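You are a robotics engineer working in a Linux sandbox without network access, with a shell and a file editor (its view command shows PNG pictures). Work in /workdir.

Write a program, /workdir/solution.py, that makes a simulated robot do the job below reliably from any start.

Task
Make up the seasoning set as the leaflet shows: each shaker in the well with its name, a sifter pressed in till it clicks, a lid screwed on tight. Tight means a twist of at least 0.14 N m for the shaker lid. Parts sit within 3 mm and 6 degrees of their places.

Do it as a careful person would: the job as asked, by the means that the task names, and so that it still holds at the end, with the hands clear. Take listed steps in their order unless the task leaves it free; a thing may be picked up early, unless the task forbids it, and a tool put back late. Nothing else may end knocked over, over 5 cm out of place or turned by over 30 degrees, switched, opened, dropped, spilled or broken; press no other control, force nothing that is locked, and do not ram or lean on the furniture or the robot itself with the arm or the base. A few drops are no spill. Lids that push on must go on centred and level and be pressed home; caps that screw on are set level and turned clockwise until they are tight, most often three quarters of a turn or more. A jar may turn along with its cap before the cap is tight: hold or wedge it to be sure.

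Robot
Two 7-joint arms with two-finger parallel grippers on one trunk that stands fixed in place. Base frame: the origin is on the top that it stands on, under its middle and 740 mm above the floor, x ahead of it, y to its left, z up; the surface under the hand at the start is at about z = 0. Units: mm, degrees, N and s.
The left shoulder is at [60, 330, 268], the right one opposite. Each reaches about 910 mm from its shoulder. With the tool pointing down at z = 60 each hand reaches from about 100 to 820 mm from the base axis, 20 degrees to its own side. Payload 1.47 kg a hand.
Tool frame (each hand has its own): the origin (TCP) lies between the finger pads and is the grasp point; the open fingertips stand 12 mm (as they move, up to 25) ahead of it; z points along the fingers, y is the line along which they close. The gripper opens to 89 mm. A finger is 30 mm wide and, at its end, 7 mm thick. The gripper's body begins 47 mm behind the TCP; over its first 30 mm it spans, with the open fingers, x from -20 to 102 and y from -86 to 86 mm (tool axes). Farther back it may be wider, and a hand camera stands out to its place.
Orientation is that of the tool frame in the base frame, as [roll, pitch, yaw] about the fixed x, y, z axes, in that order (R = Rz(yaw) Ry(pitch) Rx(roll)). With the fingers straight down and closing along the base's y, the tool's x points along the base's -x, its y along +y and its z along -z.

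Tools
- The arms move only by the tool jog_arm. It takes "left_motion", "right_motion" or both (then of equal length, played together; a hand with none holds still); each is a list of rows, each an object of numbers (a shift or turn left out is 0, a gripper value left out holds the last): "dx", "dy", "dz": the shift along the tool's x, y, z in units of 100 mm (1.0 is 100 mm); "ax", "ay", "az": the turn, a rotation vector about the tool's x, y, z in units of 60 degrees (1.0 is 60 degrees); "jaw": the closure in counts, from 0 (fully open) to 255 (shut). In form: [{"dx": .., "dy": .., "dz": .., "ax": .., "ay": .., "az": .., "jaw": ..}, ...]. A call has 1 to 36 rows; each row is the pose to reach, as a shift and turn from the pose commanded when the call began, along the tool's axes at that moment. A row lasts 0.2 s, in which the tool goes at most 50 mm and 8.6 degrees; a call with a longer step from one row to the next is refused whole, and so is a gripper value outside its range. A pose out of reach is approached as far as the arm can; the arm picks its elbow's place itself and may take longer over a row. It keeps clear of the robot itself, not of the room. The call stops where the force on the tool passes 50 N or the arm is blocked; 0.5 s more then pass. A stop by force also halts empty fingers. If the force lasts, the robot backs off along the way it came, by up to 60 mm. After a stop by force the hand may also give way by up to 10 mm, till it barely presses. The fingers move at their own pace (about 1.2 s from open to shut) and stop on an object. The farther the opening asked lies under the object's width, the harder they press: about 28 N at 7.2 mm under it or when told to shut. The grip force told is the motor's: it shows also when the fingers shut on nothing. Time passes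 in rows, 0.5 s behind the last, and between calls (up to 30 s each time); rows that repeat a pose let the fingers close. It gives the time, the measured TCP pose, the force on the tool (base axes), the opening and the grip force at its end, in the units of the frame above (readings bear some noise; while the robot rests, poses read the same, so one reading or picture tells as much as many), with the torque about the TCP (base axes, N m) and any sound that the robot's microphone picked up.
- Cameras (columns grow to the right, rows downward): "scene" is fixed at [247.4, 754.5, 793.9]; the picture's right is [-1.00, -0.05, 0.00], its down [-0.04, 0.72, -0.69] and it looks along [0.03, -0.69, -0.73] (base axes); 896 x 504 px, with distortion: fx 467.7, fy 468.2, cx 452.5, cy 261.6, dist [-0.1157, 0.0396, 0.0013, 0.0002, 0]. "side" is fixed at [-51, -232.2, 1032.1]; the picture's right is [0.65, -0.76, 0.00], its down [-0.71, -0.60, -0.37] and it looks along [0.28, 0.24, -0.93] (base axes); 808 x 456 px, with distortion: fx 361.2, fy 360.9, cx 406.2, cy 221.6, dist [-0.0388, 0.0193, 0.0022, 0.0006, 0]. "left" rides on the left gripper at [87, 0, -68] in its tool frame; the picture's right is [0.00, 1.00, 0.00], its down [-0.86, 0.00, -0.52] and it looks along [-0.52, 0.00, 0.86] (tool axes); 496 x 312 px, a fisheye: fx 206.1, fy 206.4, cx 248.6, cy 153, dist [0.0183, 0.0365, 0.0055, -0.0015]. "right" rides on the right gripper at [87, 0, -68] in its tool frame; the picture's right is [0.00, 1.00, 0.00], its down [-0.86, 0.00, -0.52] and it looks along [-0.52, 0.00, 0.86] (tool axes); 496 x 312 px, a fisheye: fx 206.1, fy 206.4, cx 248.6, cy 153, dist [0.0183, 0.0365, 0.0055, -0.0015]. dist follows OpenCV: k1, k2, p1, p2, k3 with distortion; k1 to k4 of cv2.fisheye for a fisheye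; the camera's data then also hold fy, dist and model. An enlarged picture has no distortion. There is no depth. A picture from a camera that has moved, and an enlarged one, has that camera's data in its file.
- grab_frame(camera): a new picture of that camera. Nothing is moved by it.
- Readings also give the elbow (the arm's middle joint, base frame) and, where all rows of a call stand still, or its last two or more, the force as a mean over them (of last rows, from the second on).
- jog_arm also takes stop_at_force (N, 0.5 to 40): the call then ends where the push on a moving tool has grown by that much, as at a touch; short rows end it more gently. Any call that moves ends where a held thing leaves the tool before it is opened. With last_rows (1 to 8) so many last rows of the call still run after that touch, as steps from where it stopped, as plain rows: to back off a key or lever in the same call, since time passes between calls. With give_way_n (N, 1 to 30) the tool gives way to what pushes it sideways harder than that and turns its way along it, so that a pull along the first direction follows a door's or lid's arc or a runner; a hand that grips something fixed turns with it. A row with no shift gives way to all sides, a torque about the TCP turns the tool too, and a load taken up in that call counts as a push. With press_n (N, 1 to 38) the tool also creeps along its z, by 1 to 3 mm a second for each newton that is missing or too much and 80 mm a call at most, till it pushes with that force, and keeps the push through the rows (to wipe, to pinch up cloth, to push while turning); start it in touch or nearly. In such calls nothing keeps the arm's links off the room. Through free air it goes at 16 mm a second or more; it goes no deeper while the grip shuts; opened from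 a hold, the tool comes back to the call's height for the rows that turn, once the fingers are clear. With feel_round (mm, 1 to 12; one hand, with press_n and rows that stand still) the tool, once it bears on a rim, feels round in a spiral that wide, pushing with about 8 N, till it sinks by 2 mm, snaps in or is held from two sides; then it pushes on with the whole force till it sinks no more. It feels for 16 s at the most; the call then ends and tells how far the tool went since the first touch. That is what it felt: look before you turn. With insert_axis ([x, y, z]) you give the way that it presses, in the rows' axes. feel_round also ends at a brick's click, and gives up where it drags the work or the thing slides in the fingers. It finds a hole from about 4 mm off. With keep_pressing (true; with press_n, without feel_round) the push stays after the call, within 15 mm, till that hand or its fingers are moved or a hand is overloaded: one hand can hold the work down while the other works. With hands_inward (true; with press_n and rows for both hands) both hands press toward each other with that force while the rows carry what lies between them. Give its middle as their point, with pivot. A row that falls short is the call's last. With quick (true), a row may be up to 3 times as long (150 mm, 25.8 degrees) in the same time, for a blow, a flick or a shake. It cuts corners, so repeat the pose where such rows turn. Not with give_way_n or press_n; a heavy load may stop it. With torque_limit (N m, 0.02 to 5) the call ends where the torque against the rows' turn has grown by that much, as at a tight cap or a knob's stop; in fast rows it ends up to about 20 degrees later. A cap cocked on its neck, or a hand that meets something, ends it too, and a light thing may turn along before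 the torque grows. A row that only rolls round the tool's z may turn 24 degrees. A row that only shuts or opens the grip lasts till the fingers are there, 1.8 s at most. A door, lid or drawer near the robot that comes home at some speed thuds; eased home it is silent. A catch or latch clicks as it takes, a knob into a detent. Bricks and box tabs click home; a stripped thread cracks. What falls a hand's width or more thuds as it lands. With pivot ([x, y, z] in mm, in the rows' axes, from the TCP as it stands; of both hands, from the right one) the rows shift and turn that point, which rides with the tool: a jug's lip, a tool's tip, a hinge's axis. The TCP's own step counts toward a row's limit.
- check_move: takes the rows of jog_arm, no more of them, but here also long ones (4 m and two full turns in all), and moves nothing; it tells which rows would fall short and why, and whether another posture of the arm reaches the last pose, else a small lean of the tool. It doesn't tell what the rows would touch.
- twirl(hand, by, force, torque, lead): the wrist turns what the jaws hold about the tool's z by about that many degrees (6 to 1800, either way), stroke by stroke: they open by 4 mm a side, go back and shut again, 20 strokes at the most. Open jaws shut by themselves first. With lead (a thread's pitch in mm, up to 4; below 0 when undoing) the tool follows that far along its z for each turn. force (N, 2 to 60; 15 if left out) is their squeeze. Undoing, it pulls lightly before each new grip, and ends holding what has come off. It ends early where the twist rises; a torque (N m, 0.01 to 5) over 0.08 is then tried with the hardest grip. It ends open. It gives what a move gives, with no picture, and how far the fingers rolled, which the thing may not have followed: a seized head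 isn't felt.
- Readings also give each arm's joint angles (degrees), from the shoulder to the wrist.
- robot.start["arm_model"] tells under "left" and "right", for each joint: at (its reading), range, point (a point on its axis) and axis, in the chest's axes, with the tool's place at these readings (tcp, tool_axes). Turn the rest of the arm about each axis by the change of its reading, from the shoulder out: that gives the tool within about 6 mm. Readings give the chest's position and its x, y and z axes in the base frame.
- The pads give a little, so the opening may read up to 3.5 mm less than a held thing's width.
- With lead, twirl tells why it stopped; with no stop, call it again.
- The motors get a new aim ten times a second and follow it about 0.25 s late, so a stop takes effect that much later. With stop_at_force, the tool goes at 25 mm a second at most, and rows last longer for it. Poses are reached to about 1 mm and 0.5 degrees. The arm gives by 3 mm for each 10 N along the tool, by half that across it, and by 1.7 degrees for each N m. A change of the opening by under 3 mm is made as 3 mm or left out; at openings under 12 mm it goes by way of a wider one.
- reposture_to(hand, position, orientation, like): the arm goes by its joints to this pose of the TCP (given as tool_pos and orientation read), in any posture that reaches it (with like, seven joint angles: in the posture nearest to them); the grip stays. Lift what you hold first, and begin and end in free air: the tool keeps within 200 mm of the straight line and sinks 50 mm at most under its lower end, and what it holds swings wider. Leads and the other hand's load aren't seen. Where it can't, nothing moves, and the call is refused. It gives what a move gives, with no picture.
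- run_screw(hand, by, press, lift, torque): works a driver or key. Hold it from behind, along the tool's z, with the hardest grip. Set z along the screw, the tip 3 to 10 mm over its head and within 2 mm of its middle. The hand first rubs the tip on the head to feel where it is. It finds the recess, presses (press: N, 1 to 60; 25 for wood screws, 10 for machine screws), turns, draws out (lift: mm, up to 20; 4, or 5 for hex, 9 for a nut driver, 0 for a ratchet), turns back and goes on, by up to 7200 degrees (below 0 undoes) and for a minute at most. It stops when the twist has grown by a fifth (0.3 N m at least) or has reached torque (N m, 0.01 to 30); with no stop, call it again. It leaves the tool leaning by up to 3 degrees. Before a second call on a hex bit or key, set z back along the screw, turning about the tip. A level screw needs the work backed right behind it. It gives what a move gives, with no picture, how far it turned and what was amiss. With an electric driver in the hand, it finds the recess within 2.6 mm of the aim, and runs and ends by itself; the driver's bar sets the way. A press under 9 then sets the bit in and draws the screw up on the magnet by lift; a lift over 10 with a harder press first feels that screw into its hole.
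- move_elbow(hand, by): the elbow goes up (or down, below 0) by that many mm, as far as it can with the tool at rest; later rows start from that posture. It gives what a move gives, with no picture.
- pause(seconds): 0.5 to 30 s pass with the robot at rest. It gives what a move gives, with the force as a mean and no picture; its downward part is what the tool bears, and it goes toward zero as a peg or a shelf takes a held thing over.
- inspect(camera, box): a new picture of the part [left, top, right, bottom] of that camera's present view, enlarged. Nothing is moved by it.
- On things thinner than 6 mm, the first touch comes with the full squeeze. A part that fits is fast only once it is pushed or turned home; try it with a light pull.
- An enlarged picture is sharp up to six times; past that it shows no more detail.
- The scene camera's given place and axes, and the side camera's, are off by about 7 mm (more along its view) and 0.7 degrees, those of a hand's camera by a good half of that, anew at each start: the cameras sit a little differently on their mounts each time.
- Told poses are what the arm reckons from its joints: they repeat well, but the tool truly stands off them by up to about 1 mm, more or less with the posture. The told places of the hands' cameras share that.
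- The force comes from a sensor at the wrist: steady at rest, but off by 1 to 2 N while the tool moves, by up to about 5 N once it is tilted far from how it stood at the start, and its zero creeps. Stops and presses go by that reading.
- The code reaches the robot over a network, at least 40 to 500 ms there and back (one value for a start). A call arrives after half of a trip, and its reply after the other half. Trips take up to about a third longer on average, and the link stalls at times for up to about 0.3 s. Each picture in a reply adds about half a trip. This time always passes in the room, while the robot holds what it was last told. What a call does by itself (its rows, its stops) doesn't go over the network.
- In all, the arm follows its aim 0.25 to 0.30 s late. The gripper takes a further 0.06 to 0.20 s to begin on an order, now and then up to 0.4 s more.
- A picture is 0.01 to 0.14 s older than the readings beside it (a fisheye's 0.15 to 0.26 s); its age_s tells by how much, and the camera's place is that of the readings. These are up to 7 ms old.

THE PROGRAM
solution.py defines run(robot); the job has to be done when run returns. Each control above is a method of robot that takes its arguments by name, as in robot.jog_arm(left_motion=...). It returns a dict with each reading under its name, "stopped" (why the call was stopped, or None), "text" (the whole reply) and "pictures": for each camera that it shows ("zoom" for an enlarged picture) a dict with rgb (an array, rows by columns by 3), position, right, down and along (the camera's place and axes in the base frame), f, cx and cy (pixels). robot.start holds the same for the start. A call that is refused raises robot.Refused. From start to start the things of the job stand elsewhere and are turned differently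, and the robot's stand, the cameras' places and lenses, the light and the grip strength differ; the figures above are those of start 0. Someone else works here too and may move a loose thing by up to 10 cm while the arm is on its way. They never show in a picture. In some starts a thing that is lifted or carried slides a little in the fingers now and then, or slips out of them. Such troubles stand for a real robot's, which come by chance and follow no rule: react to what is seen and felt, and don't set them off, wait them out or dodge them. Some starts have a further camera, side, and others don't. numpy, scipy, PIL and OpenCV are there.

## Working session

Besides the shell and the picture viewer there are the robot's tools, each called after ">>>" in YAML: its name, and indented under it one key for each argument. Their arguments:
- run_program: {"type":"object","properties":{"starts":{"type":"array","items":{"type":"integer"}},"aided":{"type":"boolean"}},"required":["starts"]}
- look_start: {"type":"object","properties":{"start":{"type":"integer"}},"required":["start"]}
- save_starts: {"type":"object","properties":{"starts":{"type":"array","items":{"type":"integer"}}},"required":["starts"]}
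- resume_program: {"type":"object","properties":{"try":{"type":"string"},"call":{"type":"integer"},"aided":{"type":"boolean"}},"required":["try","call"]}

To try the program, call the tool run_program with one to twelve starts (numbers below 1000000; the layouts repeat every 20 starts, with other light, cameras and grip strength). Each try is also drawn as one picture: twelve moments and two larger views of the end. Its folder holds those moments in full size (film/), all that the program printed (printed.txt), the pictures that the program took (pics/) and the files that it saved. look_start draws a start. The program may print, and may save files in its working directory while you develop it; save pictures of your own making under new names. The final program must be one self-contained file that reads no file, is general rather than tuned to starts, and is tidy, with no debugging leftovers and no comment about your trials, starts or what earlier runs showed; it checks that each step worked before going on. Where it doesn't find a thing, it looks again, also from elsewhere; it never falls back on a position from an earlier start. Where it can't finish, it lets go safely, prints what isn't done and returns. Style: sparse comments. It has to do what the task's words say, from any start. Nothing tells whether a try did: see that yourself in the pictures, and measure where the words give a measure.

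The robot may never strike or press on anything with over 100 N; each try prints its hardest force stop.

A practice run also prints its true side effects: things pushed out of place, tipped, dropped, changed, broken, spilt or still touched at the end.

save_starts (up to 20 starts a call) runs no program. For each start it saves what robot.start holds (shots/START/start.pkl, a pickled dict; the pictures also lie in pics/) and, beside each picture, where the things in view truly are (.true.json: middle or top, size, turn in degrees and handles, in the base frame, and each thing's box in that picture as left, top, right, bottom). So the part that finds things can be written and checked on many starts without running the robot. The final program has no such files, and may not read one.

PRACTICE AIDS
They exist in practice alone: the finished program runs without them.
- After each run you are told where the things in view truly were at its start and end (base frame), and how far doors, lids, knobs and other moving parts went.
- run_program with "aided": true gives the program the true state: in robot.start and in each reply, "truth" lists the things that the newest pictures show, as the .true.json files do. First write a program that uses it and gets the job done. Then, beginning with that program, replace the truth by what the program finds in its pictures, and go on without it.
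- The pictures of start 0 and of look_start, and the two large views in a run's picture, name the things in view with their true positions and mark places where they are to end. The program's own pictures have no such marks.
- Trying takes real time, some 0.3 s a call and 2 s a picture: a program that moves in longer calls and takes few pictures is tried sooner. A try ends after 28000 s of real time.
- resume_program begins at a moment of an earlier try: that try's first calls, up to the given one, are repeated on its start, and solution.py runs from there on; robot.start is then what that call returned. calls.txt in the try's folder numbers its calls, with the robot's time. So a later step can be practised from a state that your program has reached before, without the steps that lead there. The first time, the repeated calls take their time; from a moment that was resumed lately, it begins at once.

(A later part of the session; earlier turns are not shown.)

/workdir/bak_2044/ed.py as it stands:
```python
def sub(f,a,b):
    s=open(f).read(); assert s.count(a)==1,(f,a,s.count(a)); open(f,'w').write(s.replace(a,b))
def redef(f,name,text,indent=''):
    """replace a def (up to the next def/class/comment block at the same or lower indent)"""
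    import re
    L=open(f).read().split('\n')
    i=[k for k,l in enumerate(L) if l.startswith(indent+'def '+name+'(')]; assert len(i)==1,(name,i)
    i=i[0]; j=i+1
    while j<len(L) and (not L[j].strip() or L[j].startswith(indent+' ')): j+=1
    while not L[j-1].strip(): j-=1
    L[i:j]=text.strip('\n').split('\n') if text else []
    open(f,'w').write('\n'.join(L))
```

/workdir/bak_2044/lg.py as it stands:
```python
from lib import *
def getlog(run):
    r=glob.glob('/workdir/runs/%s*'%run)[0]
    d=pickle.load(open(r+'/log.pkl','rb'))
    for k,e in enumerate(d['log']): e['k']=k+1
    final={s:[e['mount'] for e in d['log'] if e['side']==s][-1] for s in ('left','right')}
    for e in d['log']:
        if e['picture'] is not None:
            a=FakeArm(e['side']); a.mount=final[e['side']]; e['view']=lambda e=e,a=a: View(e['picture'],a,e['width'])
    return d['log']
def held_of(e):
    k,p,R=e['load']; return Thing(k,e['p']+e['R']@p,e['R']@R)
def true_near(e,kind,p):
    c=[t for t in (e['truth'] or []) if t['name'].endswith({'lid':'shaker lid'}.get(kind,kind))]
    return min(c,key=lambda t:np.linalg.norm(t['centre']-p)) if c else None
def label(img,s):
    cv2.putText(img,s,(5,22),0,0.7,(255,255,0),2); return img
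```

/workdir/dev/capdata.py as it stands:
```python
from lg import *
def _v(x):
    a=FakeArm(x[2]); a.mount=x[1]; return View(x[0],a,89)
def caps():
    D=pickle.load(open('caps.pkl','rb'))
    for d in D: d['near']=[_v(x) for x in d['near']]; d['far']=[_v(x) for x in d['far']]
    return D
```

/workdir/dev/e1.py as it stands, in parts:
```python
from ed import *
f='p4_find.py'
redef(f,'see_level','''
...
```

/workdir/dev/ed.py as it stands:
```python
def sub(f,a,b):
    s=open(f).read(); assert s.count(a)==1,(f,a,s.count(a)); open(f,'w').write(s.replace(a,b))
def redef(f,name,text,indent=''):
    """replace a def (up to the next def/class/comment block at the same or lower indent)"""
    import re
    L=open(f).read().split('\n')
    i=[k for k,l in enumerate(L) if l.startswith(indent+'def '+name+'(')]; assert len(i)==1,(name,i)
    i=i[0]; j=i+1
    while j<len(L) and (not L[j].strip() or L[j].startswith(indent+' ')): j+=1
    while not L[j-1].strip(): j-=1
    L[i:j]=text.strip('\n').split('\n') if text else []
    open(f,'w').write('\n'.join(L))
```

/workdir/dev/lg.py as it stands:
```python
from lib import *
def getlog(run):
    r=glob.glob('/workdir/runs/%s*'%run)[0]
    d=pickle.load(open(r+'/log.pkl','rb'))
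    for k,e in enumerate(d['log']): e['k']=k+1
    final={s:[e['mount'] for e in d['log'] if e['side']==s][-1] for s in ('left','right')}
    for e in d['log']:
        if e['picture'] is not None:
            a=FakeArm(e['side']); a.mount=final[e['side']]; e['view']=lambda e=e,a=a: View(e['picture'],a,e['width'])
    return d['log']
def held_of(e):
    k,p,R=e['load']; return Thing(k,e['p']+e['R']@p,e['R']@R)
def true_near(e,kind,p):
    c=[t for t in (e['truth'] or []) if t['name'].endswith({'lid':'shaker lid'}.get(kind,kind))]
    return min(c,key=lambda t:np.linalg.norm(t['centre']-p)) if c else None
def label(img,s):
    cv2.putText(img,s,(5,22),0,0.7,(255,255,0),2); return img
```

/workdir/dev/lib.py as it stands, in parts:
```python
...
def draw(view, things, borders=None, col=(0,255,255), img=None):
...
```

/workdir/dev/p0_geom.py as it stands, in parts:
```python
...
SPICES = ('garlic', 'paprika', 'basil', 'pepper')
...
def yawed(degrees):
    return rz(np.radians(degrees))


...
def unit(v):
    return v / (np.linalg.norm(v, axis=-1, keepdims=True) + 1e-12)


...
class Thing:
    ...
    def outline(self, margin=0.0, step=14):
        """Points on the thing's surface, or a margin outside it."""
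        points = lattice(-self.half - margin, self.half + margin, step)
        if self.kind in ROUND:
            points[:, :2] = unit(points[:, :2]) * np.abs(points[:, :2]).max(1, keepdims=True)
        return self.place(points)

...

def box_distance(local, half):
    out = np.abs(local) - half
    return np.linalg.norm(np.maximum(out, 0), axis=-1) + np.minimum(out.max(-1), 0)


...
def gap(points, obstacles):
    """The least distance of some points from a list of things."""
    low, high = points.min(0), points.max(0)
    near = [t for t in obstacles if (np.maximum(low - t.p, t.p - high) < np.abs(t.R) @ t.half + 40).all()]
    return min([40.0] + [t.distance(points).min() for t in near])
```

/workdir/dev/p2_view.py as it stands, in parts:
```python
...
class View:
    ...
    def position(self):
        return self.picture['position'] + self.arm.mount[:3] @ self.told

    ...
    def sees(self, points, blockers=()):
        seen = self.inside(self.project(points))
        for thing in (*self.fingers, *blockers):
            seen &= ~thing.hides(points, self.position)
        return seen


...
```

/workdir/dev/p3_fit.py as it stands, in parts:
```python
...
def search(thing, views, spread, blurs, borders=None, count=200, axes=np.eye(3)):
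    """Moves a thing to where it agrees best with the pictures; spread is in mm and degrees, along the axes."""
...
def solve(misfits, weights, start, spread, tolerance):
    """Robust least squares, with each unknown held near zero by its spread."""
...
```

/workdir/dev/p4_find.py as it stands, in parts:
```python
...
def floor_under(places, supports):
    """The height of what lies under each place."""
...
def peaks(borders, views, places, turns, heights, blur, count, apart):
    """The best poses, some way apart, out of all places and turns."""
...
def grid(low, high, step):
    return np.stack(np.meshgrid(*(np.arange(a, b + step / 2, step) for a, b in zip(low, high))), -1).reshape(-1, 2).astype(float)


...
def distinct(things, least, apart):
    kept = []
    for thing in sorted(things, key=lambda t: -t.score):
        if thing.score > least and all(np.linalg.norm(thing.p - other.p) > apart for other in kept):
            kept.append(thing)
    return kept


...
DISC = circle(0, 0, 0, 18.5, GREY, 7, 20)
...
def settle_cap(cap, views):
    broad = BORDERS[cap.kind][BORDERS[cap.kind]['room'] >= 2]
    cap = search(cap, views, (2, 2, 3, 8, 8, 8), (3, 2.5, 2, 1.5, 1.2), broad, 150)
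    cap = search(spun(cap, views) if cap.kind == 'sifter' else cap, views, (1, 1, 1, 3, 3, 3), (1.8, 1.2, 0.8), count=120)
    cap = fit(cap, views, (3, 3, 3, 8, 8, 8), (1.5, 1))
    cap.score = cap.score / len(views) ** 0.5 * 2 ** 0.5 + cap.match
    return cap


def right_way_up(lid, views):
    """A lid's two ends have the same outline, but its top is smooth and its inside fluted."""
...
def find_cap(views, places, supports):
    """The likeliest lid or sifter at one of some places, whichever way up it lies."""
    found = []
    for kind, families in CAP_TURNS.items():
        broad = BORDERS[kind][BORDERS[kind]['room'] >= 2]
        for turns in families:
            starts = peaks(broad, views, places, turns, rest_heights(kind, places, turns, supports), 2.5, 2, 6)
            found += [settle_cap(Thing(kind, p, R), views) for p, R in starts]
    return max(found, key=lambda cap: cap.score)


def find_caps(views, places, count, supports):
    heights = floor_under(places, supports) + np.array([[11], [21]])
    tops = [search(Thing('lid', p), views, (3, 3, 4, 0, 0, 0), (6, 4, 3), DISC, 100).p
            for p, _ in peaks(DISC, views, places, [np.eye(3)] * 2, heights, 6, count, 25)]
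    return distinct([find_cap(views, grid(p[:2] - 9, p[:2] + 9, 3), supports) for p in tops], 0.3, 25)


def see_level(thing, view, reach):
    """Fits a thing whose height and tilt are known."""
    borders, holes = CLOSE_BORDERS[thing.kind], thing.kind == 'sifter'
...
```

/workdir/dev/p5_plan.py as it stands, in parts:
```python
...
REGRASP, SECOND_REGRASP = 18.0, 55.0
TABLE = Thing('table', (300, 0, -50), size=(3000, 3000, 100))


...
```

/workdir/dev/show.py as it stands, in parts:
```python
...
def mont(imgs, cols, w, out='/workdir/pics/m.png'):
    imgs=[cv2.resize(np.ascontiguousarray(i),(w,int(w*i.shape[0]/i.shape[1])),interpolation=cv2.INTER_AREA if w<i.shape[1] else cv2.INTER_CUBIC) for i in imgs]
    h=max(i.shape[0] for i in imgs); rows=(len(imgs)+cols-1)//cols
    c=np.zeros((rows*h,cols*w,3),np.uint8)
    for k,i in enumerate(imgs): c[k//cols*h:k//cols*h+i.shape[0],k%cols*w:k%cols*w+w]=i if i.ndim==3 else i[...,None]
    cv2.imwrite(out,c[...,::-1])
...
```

View /workdir/pics/m.png

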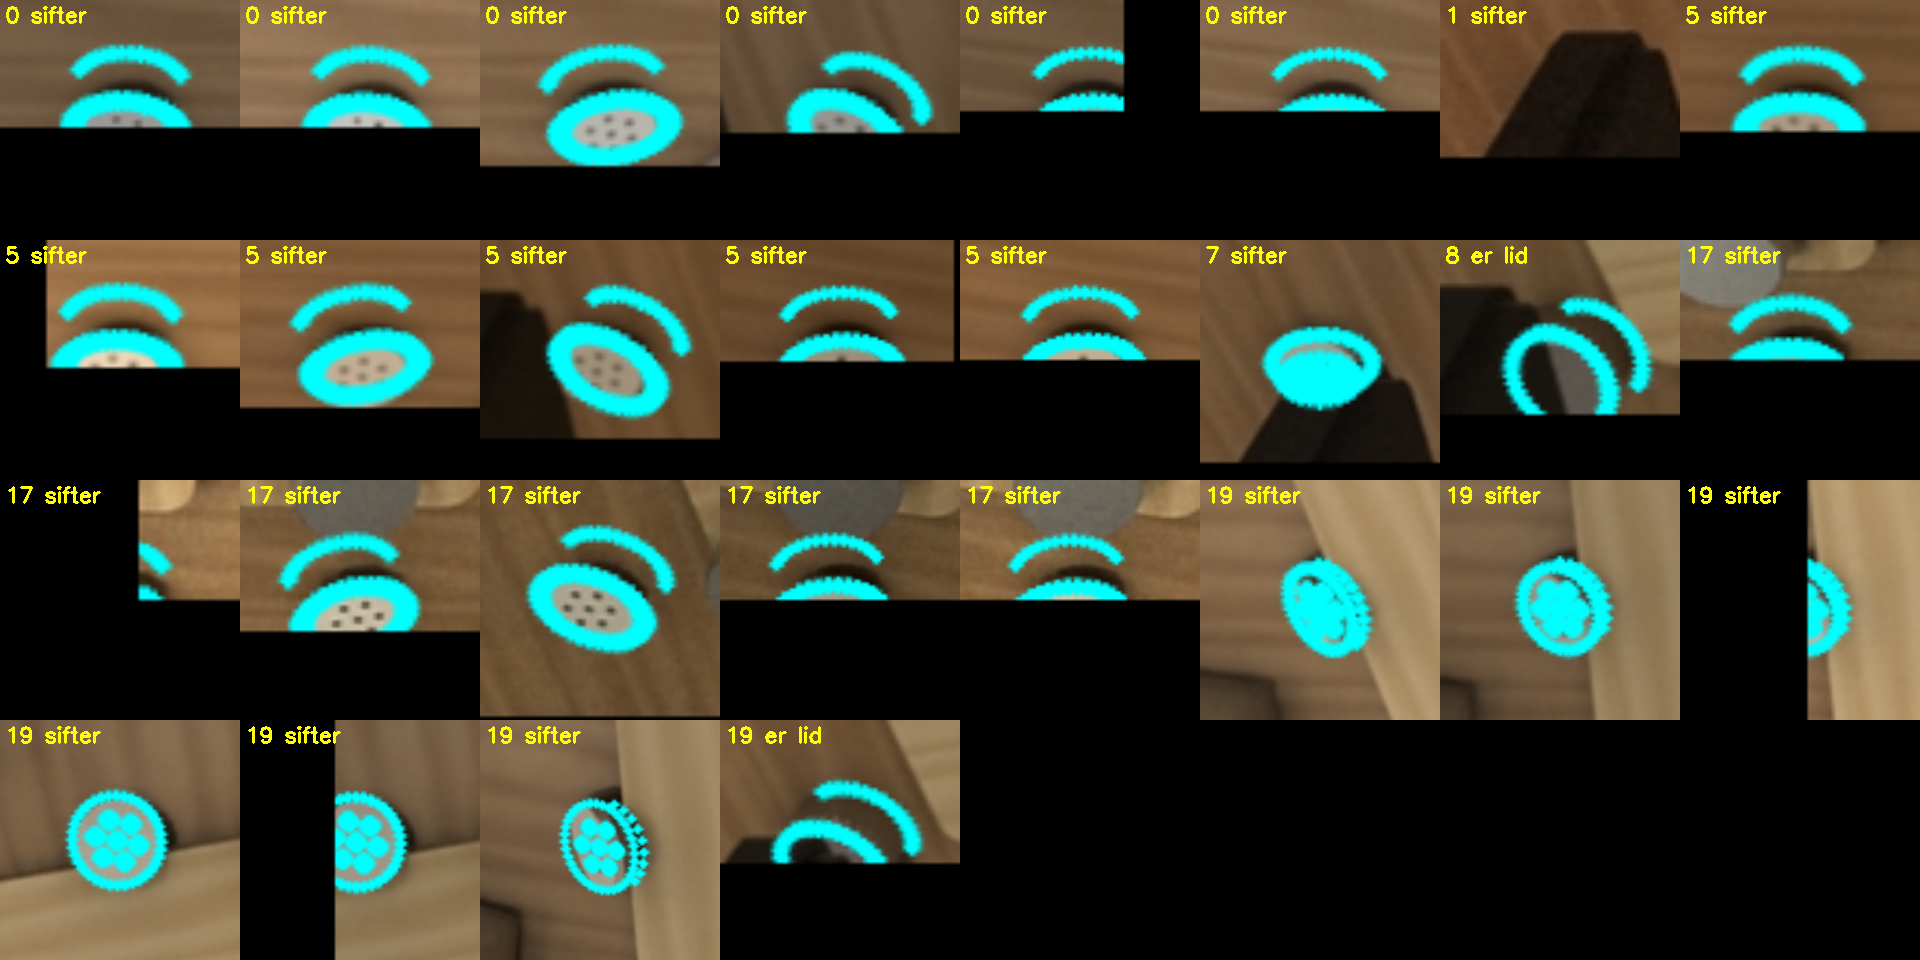

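```bash
cd /workdir/dev; python3 - <<'E'
from ed import *
sub('p4_find.py','''    cap.score = cap.score / len(views) ** 0.5 * 2 ** 0.5 + cap.match
''','''    cap.score = 2 * cap.score / len(views) + cap.match
''')
redef('p4_find.py','find_caps','''
def find_caps(views, places, count, supports):
    heights, found = floor_under(places, supports) + np.array([[11], [21]]), []
    for top, _ in peaks(DISC, views, places, [np.eye(3)] * 2, heights, 6, count, 25):
        top = search(Thing('lid', top), views, (3, 3, 4, 0, 0, 0), (6, 4, 3), DISC, 100).p
        showing = [view for view in views if view.sees(top + DISC['at'], supports).mean() > 0.6]
        found += [find_cap(showing, grid(top[:2] - 9, top[:2] + 9, 3), supports)] if showing else []
    return distinct(found, 0.35, 25)
''')
E
export OMP_NUM_THREADS=1 OPENBLAS_NUM_THREADS=1; (timeout 570 python3 t_caps.py caps 0 1 2 3 4 5 6 7 8 9 > a.txt 2>&1 &  timeout 570 python3 t_caps.py caps 10 11 12 13 14 15 16 17 18 19 > b.txt 2>&1; wait); cat a.txt b.txt
```

```text
 0  S(0.33,0.68) S(0.27,0.70) S(0.27,0.67) L(0.14,0.61) L(0.17,0.56) L(0.12,0.60) L(0.17,0.55) S!(0.18,0.46) -(0.07,0.35) 22s
 1  S(0.33,0.70) S(0.33,0.69) S(0.30,0.71) L(0.16,0.64) L(0.18,0.61) L(0.17,0.56) L(0.14,0.58) -(0.07,0.34) -(0.06,0.30) 33s
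 2  S(0.32,0.66) S(0.27,0.70) S(0.25,0.64) S(0.26,0.62) L(0.18,0.64) L(0.20,0.61) L(0.17,0.63) L(0.13,0.61) -(0.04,0.34) 37s
 3  S(0.37,0.71) S(0.32,0.73) S(0.35,0.67) S(0.30,0.72) L(0.19,0.68) L(0.17,0.64) L(0.16,0.60) L(0.16,0.60) -(0.07,0.38) 26s
 4  S(0.46,0.64) S(0.43,0.64) S(0.40,0.63) S(0.37,0.64) L!(0.18,0.65) L(0.18,0.60) L(0.15,0.51) L~(0.21,0.38) -(0.10,0.32) -(0.11,0.29) 28s
 5  S(0.29,0.67) S(0.33,0.59) S(0.28,0.60) L(0.19,0.69) L(0.13,0.60) L(0.17,0.55) L(0.14,0.58) S!(0.16,0.40) 25s
 6  S(0.46,0.73) S(0.45,0.68) S(0.38,0.76) S(0.38,0.74) L(0.21,0.61) L(0.16,0.61) L(0.16,0.56) -(0.08,0.30) 23s
 7  S(0.33,0.71) S(0.34,0.69) S(0.30,0.70) L(0.21,0.68) L(0.15,0.58) L(0.16,0.57) L~(0.22,0.48) -(0.13,0.26) -(0.07,0.31) 21s
 8  S(0.26,0.68) S(0.24,0.68) S(0.26,0.63) S(0.24,0.59) L(0.17,0.55) L(0.15,0.51) L(0.13,0.45) -(0.07,0.29) 21s
 9  S(0.29,0.71) S(0.35,0.64) S(0.28,0.67) S(0.31,0.62) L(0.17,0.64) L(0.20,0.59) L(0.15,0.59) L(0.16,0.57) -(0.06,0.32) -(0.14,0.23) 21s
10  S(0.35,0.73) S(0.32,0.73) S(0.34,0.70) S(0.29,0.68) L(0.19,0.71) L(0.22,0.62) L(0.16,0.59) L(0.13,0.55) 29s
11  S(0.38,0.68) S(0.40,0.63) S(0.37,0.62) S(0.36,0.60) L(0.18,0.69) L(0.21,0.63) L~(0.24,0.48) L(0.17,0.52) -(0.07,0.38) -(0.10,0.26) 30s
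12  S(0.29,0.68) S(0.24,0.68) S(0.23,0.67) S(0.23,0.64) L(0.17,0.70) L!(0.17,0.69) L(0.15,0.60) L(0.14,0.56) 31s
13  S(0.40,0.77) S(0.34,0.76) S(0.33,0.73) S(0.30,0.74) L(0.23,0.69) L(0.16,0.62) L(0.15,0.59) L(0.13,0.54) -(0.09,0.38) -(0.13,0.32) 25s
14  S(0.24,0.71) S(0.26,0.68) S(0.28,0.62) S(0.21,0.58) L(0.18,0.58) L(0.13,0.60) L(0.14,0.56) L(0.16,0.54) -(0.07,0.33) 32s
15  S(0.46,0.66) S(0.41,0.70) S(0.39,0.70) S(0.39,0.67) L(0.20,0.63) L(0.21,0.62) L(0.17,0.54) L(0.16,0.52) -(0.06,0.43) 27s
16  S(0.31,0.69) S(0.34,0.65) S(0.37,0.61) S(0.31,0.66) L(0.22,0.56) L(0.19,0.55) L(0.14,0.56) L(0.14,0.52) -(0.12,0.27) 25s
17  S(0.35,0.75) S!(0.29,0.74) S(0.39,0.63) S(0.34,0.66) L(0.22,0.62) L(0.21,0.60) L(0.14,0.56) L(0.15,0.54) -(0.13,0.29) -(0.06,0.30) 23s
18  S(0.34,0.70) S(0.29,0.71) S(0.30,0.66) S(0.26,0.62) L(0.21,0.59) L(0.18,0.61) L~(0.23,0.47) L(0.13,0.55) 23s
19  S(0.29,0.71) S(0.24,0.60) S(0.26,0.58) L(0.18,0.61) L(0.18,0.59) L(0.13,0.52) L!(0.11,0.28) -(0.14,0.25) 16s
```

```bash
cd /workdir/dev; cat > t_c3.py <<'E'
from capdata import *
D=caps()[:13]; SS={}
def sup(run):
    if run not in SS:
        L=getlog(run); T={t['name']:t for e in L for t in e['truth'] or []}
        S=[Thing(k,T[n]['centre'],yawed(T[n]['yaw'])) for k,n in (('block','seasoning block'),('shaker board','shaker board'),('lid board','lid board'))]
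        SS[run]=S+[Thing('shaker',T[s+' shaker']['centre'],yawed(T[s+' shaker']['yaw'])) for s in SPICES]
    return SS[run]
ims=[]
for i,d in enumerate(D):
    S=sup(d['run']); c=np.array(d['t']['centre']); V=d['far']; t0=time.time()
    v=V[0]; dd=unit(np.linalg.solve(v.matrix,[*(v.size/2),1])); mid=v.position+dd*(v.position[2]-20)/-dd[2]
    P=grid(mid[:2]-170,mid[:2]+170,6); P=P[floor_under(P,S)<50]
    F=find_caps(V,P,12,S)
    n=find_cap(d['near'],grid(c[:2]-13,c[:2]+17,3),S); n=right_way_up(n,d['near']) if n.kind=='lid' else n
    print(i,d['t']['name'],d['t']['tilt'],c,'off',(c-mid)[:2].round(),' '.join('%s%.2f'%(f.kind[0].upper() if np.linalg.norm(f.p-c)<20 else f.kind[0],f.score) for f in F),'| near',n.kind,n.p-c,'%.0f %.2f'%(n.tilt,n.score),'%.0fs'%(time.time()-t0),flush=True)
    ims+=[label(draw(v,[f for f in F if f.score>0.45]),str(i)) for v in V]
mont(ims,6,330)
E
python3 t_c3.py
```

```text
0 sifter 0 [270. -48.  36.] off [-55. -17.] s1.21 S1.17 l0.82 l0.55 l0.54 l0.51 l0.51 l0.49 l0.43 | near sifter [ 1.29 -0.35 -0.08] 1 1.36 10s
1 shaker lid 180 [284. -84.  10.] off [-44. -15.] s1.14 s1.12 s1.01 L0.98 l0.68 l0.67 l0.45 | near lid [ 1.84 -0.8   0.1 ] 180 1.23 7s
2 shaker lid 180 [63. 34. 10.] off [-147. -143.] L1.09 l0.79 l0.74 l0.69 l0.64 l0.49 l0.43 l0.43 | near lid [-0.29  0.45 -0.44] 178 1.26 9s
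3 shaker lid 131 [197.  80.  51.] off [-45. -34.] s1.17 L1.02 l0.97 l0.74 l0.69 l0.63 l0.50 l0.48 l0.48 | near lid [ 3.62  0.84 -6.89] 154 0.78 8s
4 sifter 0 [191. 180.  36.] off [-44.  41.] s1.16 S1.14 l1.12 l0.61 l0.58 l0.44 l0.43 l0.35 | near sifter [0.28 1.55 0.74] 1 1.29 8s
5 shaker lid 180 [298. 105.  10.] off [-26. -35.] L1.30 s1.09 l0.95 l0.72 l0.66 l0.64 l0.47 l0.39 | near lid [0.05 1.   1.16] 179 1.29 8s
6 shaker lid 180 [175. 115.  10.] off [ -57. -123.] L1.24 l0.71 l0.55 l0.55 l0.51 l0.51 l0.51 l0.49 | near lid [1.49 0.28 0.82] 180 1.23 7s
7 shaker lid 90 [281. -34.  20.] off [38. 36.] s1.15 s1.09 s1.09 l0.83 L0.79 l0.72 l0.58 l0.50 | near lid [-1.29  0.27  0.51] 90 1.22 6s
8 sifter 30 [235. -45.  11.] off [21. 46.] s1.20 S1.16 s1.15 l0.83 l0.82 l0.82 l0.64 l0.47 l0.46 l0.42 | near sifter [-0.32  0.4   0.24] 29 1.27 7s
9 shaker lid 0 [231.   5.  40.] off [ -2. -58.] s1.12 l0.91 l0.87 L0.80 l0.74 l0.62 l0.62 l0.57 l0.54 l0.43 | near lid [1.3  0.06 1.44] 4 0.89 10s
10 shaker lid 0 [278.  69.  40.] off [91.  5.] s1.20 s0.90 L0.83 l0.67 l0.64 l0.53 l0.53 l0.51 | near lid [-2.03 -0.51  1.67] 4 0.88 6s
11 sifter 180 [460. 144.   6.] off [154.  95.] s1.07 S1.01 l0.79 l0.75 l0.65 l0.59 l0.58 l0.43 l0.38 l0.36 | near sifter [ 0.53 -0.95  0.45] 180 1.48 7s
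12 shaker lid 90 [240. 277.  21.] off [-19. -47.] l0.91 l0.67 L0.43 l0.42 l0.39 l0.36 l0.35 | near lid [-1.27 -0.79  0.6 ] 91 0.90 7s
```

```bash
cd /workdir/dev; python3 - <<'E'
from ed import *
sub('p4_find.py','''    return max(found, key=lambda cap: cap.score)
''','''    for cap in found:
        cap.score -= max(abs(gap(cap.outline(step=10), supports + [TABLE])) - 4, 0) / 15
    return max(found, key=lambda cap: cap.score)
''')
s=open('p5_plan.py').read(); line="TABLE = Thing('table', (300, 0, -50), size=(3000, 3000, 100))\n"
open('p5_plan.py','w').write(s.replace(line,''))
sub('p0_geom.py','''def box_distance(''',line+'''

def box_distance(''')
E
sed -i "s/' '.join('%s%.2f'%(f.kind\[0\].upper() if np.linalg.norm(f.p-c)<20 else f.kind\[0\],f.score) for f in F)/' '.join('%s%.2f'%(f.kind[0].upper() if np.linalg.norm(f.p-c)<20 else f.kind[0]+'(%d)'%S[0].distance(f.p),f.score) for f in F)/" t_c3.py; python3 t_c3.py
```

```text
0 sifter 0 [270. -48.  36.] off [-55. -17.] s(74)1.21 S1.17 l(66)0.82 l(63)0.55 l(34)0.54 l(155)0.51 l(29)0.50 l(16)0.45 l(18)0.43 | near sifter [ 1.29 -0.35 -0.08] 1 1.36 9s
1 shaker lid 180 [284. -84.  10.] off [-44. -15.] s(192)1.14 s(76)1.12 L0.98 s(11)0.93 l(62)0.68 l(55)0.67 l(153)0.45 | near lid [ 1.84 -0.8   0.1 ] 180 1.23 7s
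2 shaker lid 180 [63. 34. 10.] off [-147. -143.] L1.09 l(71)0.79 l(21)0.69 l(45)0.64 l(127)0.45 l(35)0.39 l(25)0.36 | near lid [-0.29  0.45 -0.44] 178 1.26 8s
3 shaker lid 131 [197.  80.  51.] off [-45. -34.] s(93)1.17 L1.02 l(117)0.97 l(57)0.74 l(55)0.69 l(85)0.53 l(20)0.49 l(20)0.48 | near lid [ 3.62  0.84 -6.89] 154 0.56 7s
4 sifter 0 [191. 180.  36.] off [-44.  41.] s(93)1.16 S1.14 l(116)1.12 l(65)0.61 l(12)0.57 l(61)0.43 l(98)0.39 l(123)0.35 | near sifter [0.28 1.55 0.74] 1 1.29 7s
5 shaker lid 180 [298. 105.  10.] off [-26. -35.] L1.30 s(2)1.09 l(12)0.78 l(37)0.66 l(60)0.66 l(57)0.64 l(141)0.47 l(143)0.39 | near lid [0.05 1.   1.16] 179 1.29 7s
6 shaker lid 180 [175. 115.  10.] off [ -57. -123.] L1.24 l(66)0.68 l(20)0.55 l(65)0.52 l(49)0.51 l(145)0.50 l(62)0.49 l(118)0.44 | near lid [1.49 0.28 0.82] 180 1.23 10s
7 shaker lid 90 [281. -34.  20.] off [38. 36.] s(143)1.15 s(186)1.09 s(78)1.09 l(39)0.81 L0.73 l(62)0.72 l(60)0.57 l(35)0.50 | near lid [-1.29  0.27  0.51] 90 1.22 8s
8 sifter 30 [235. -45.  11.] off [21. 46.] s(186)1.20 S1.16 s(143)1.15 l(61)0.83 l(21)0.82 l(253)0.82 l(57)0.64 l(18)0.46 l(87)0.43 l(17)0.36 | near sifter [-0.32  0.4   0.24] 29 1.27 8s
9 shaker lid 0 [231.   5.  40.] off [ -2. -58.] s(29)1.12 l(40)0.91 L0.80 l(61)0.74 l(18)0.62 l(59)0.62 l(19)0.57 l(71)0.54 l(18)0.49 l(116)0.42 | near lid [1.3  0.06 1.44] 4 0.89 6s
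10 shaker lid 0 [278.  69.  40.] off [91.  5.] s(158)1.20 s(87)0.90 L0.83 l(75)0.67 l(239)0.64 l(70)0.53 l(24)0.51 l(229)0.49 | near lid [-2.03 -0.51  1.67] 4 0.88 7s
11 sifter 180 [460. 144.   6.] off [154.  95.] s(87)1.07 S1.01 l(66)0.79 l(75)0.75 l(65)0.65 l(38)0.59 l(9)0.58 l(63)0.43 l(20)0.38 l(129)0.36 | near sifter [ 0.53 -0.95  0.45] 180 1.48 8s
12 shaker lid 90 [240. 277.  21.] off [-19. -47.] l(18)0.89 l(62)0.67 L0.43 l(192)0.40 l(139)0.37 l(66)0.36 | near lid [-1.27 -0.79  0.6 ] 91 0.90 7s
```

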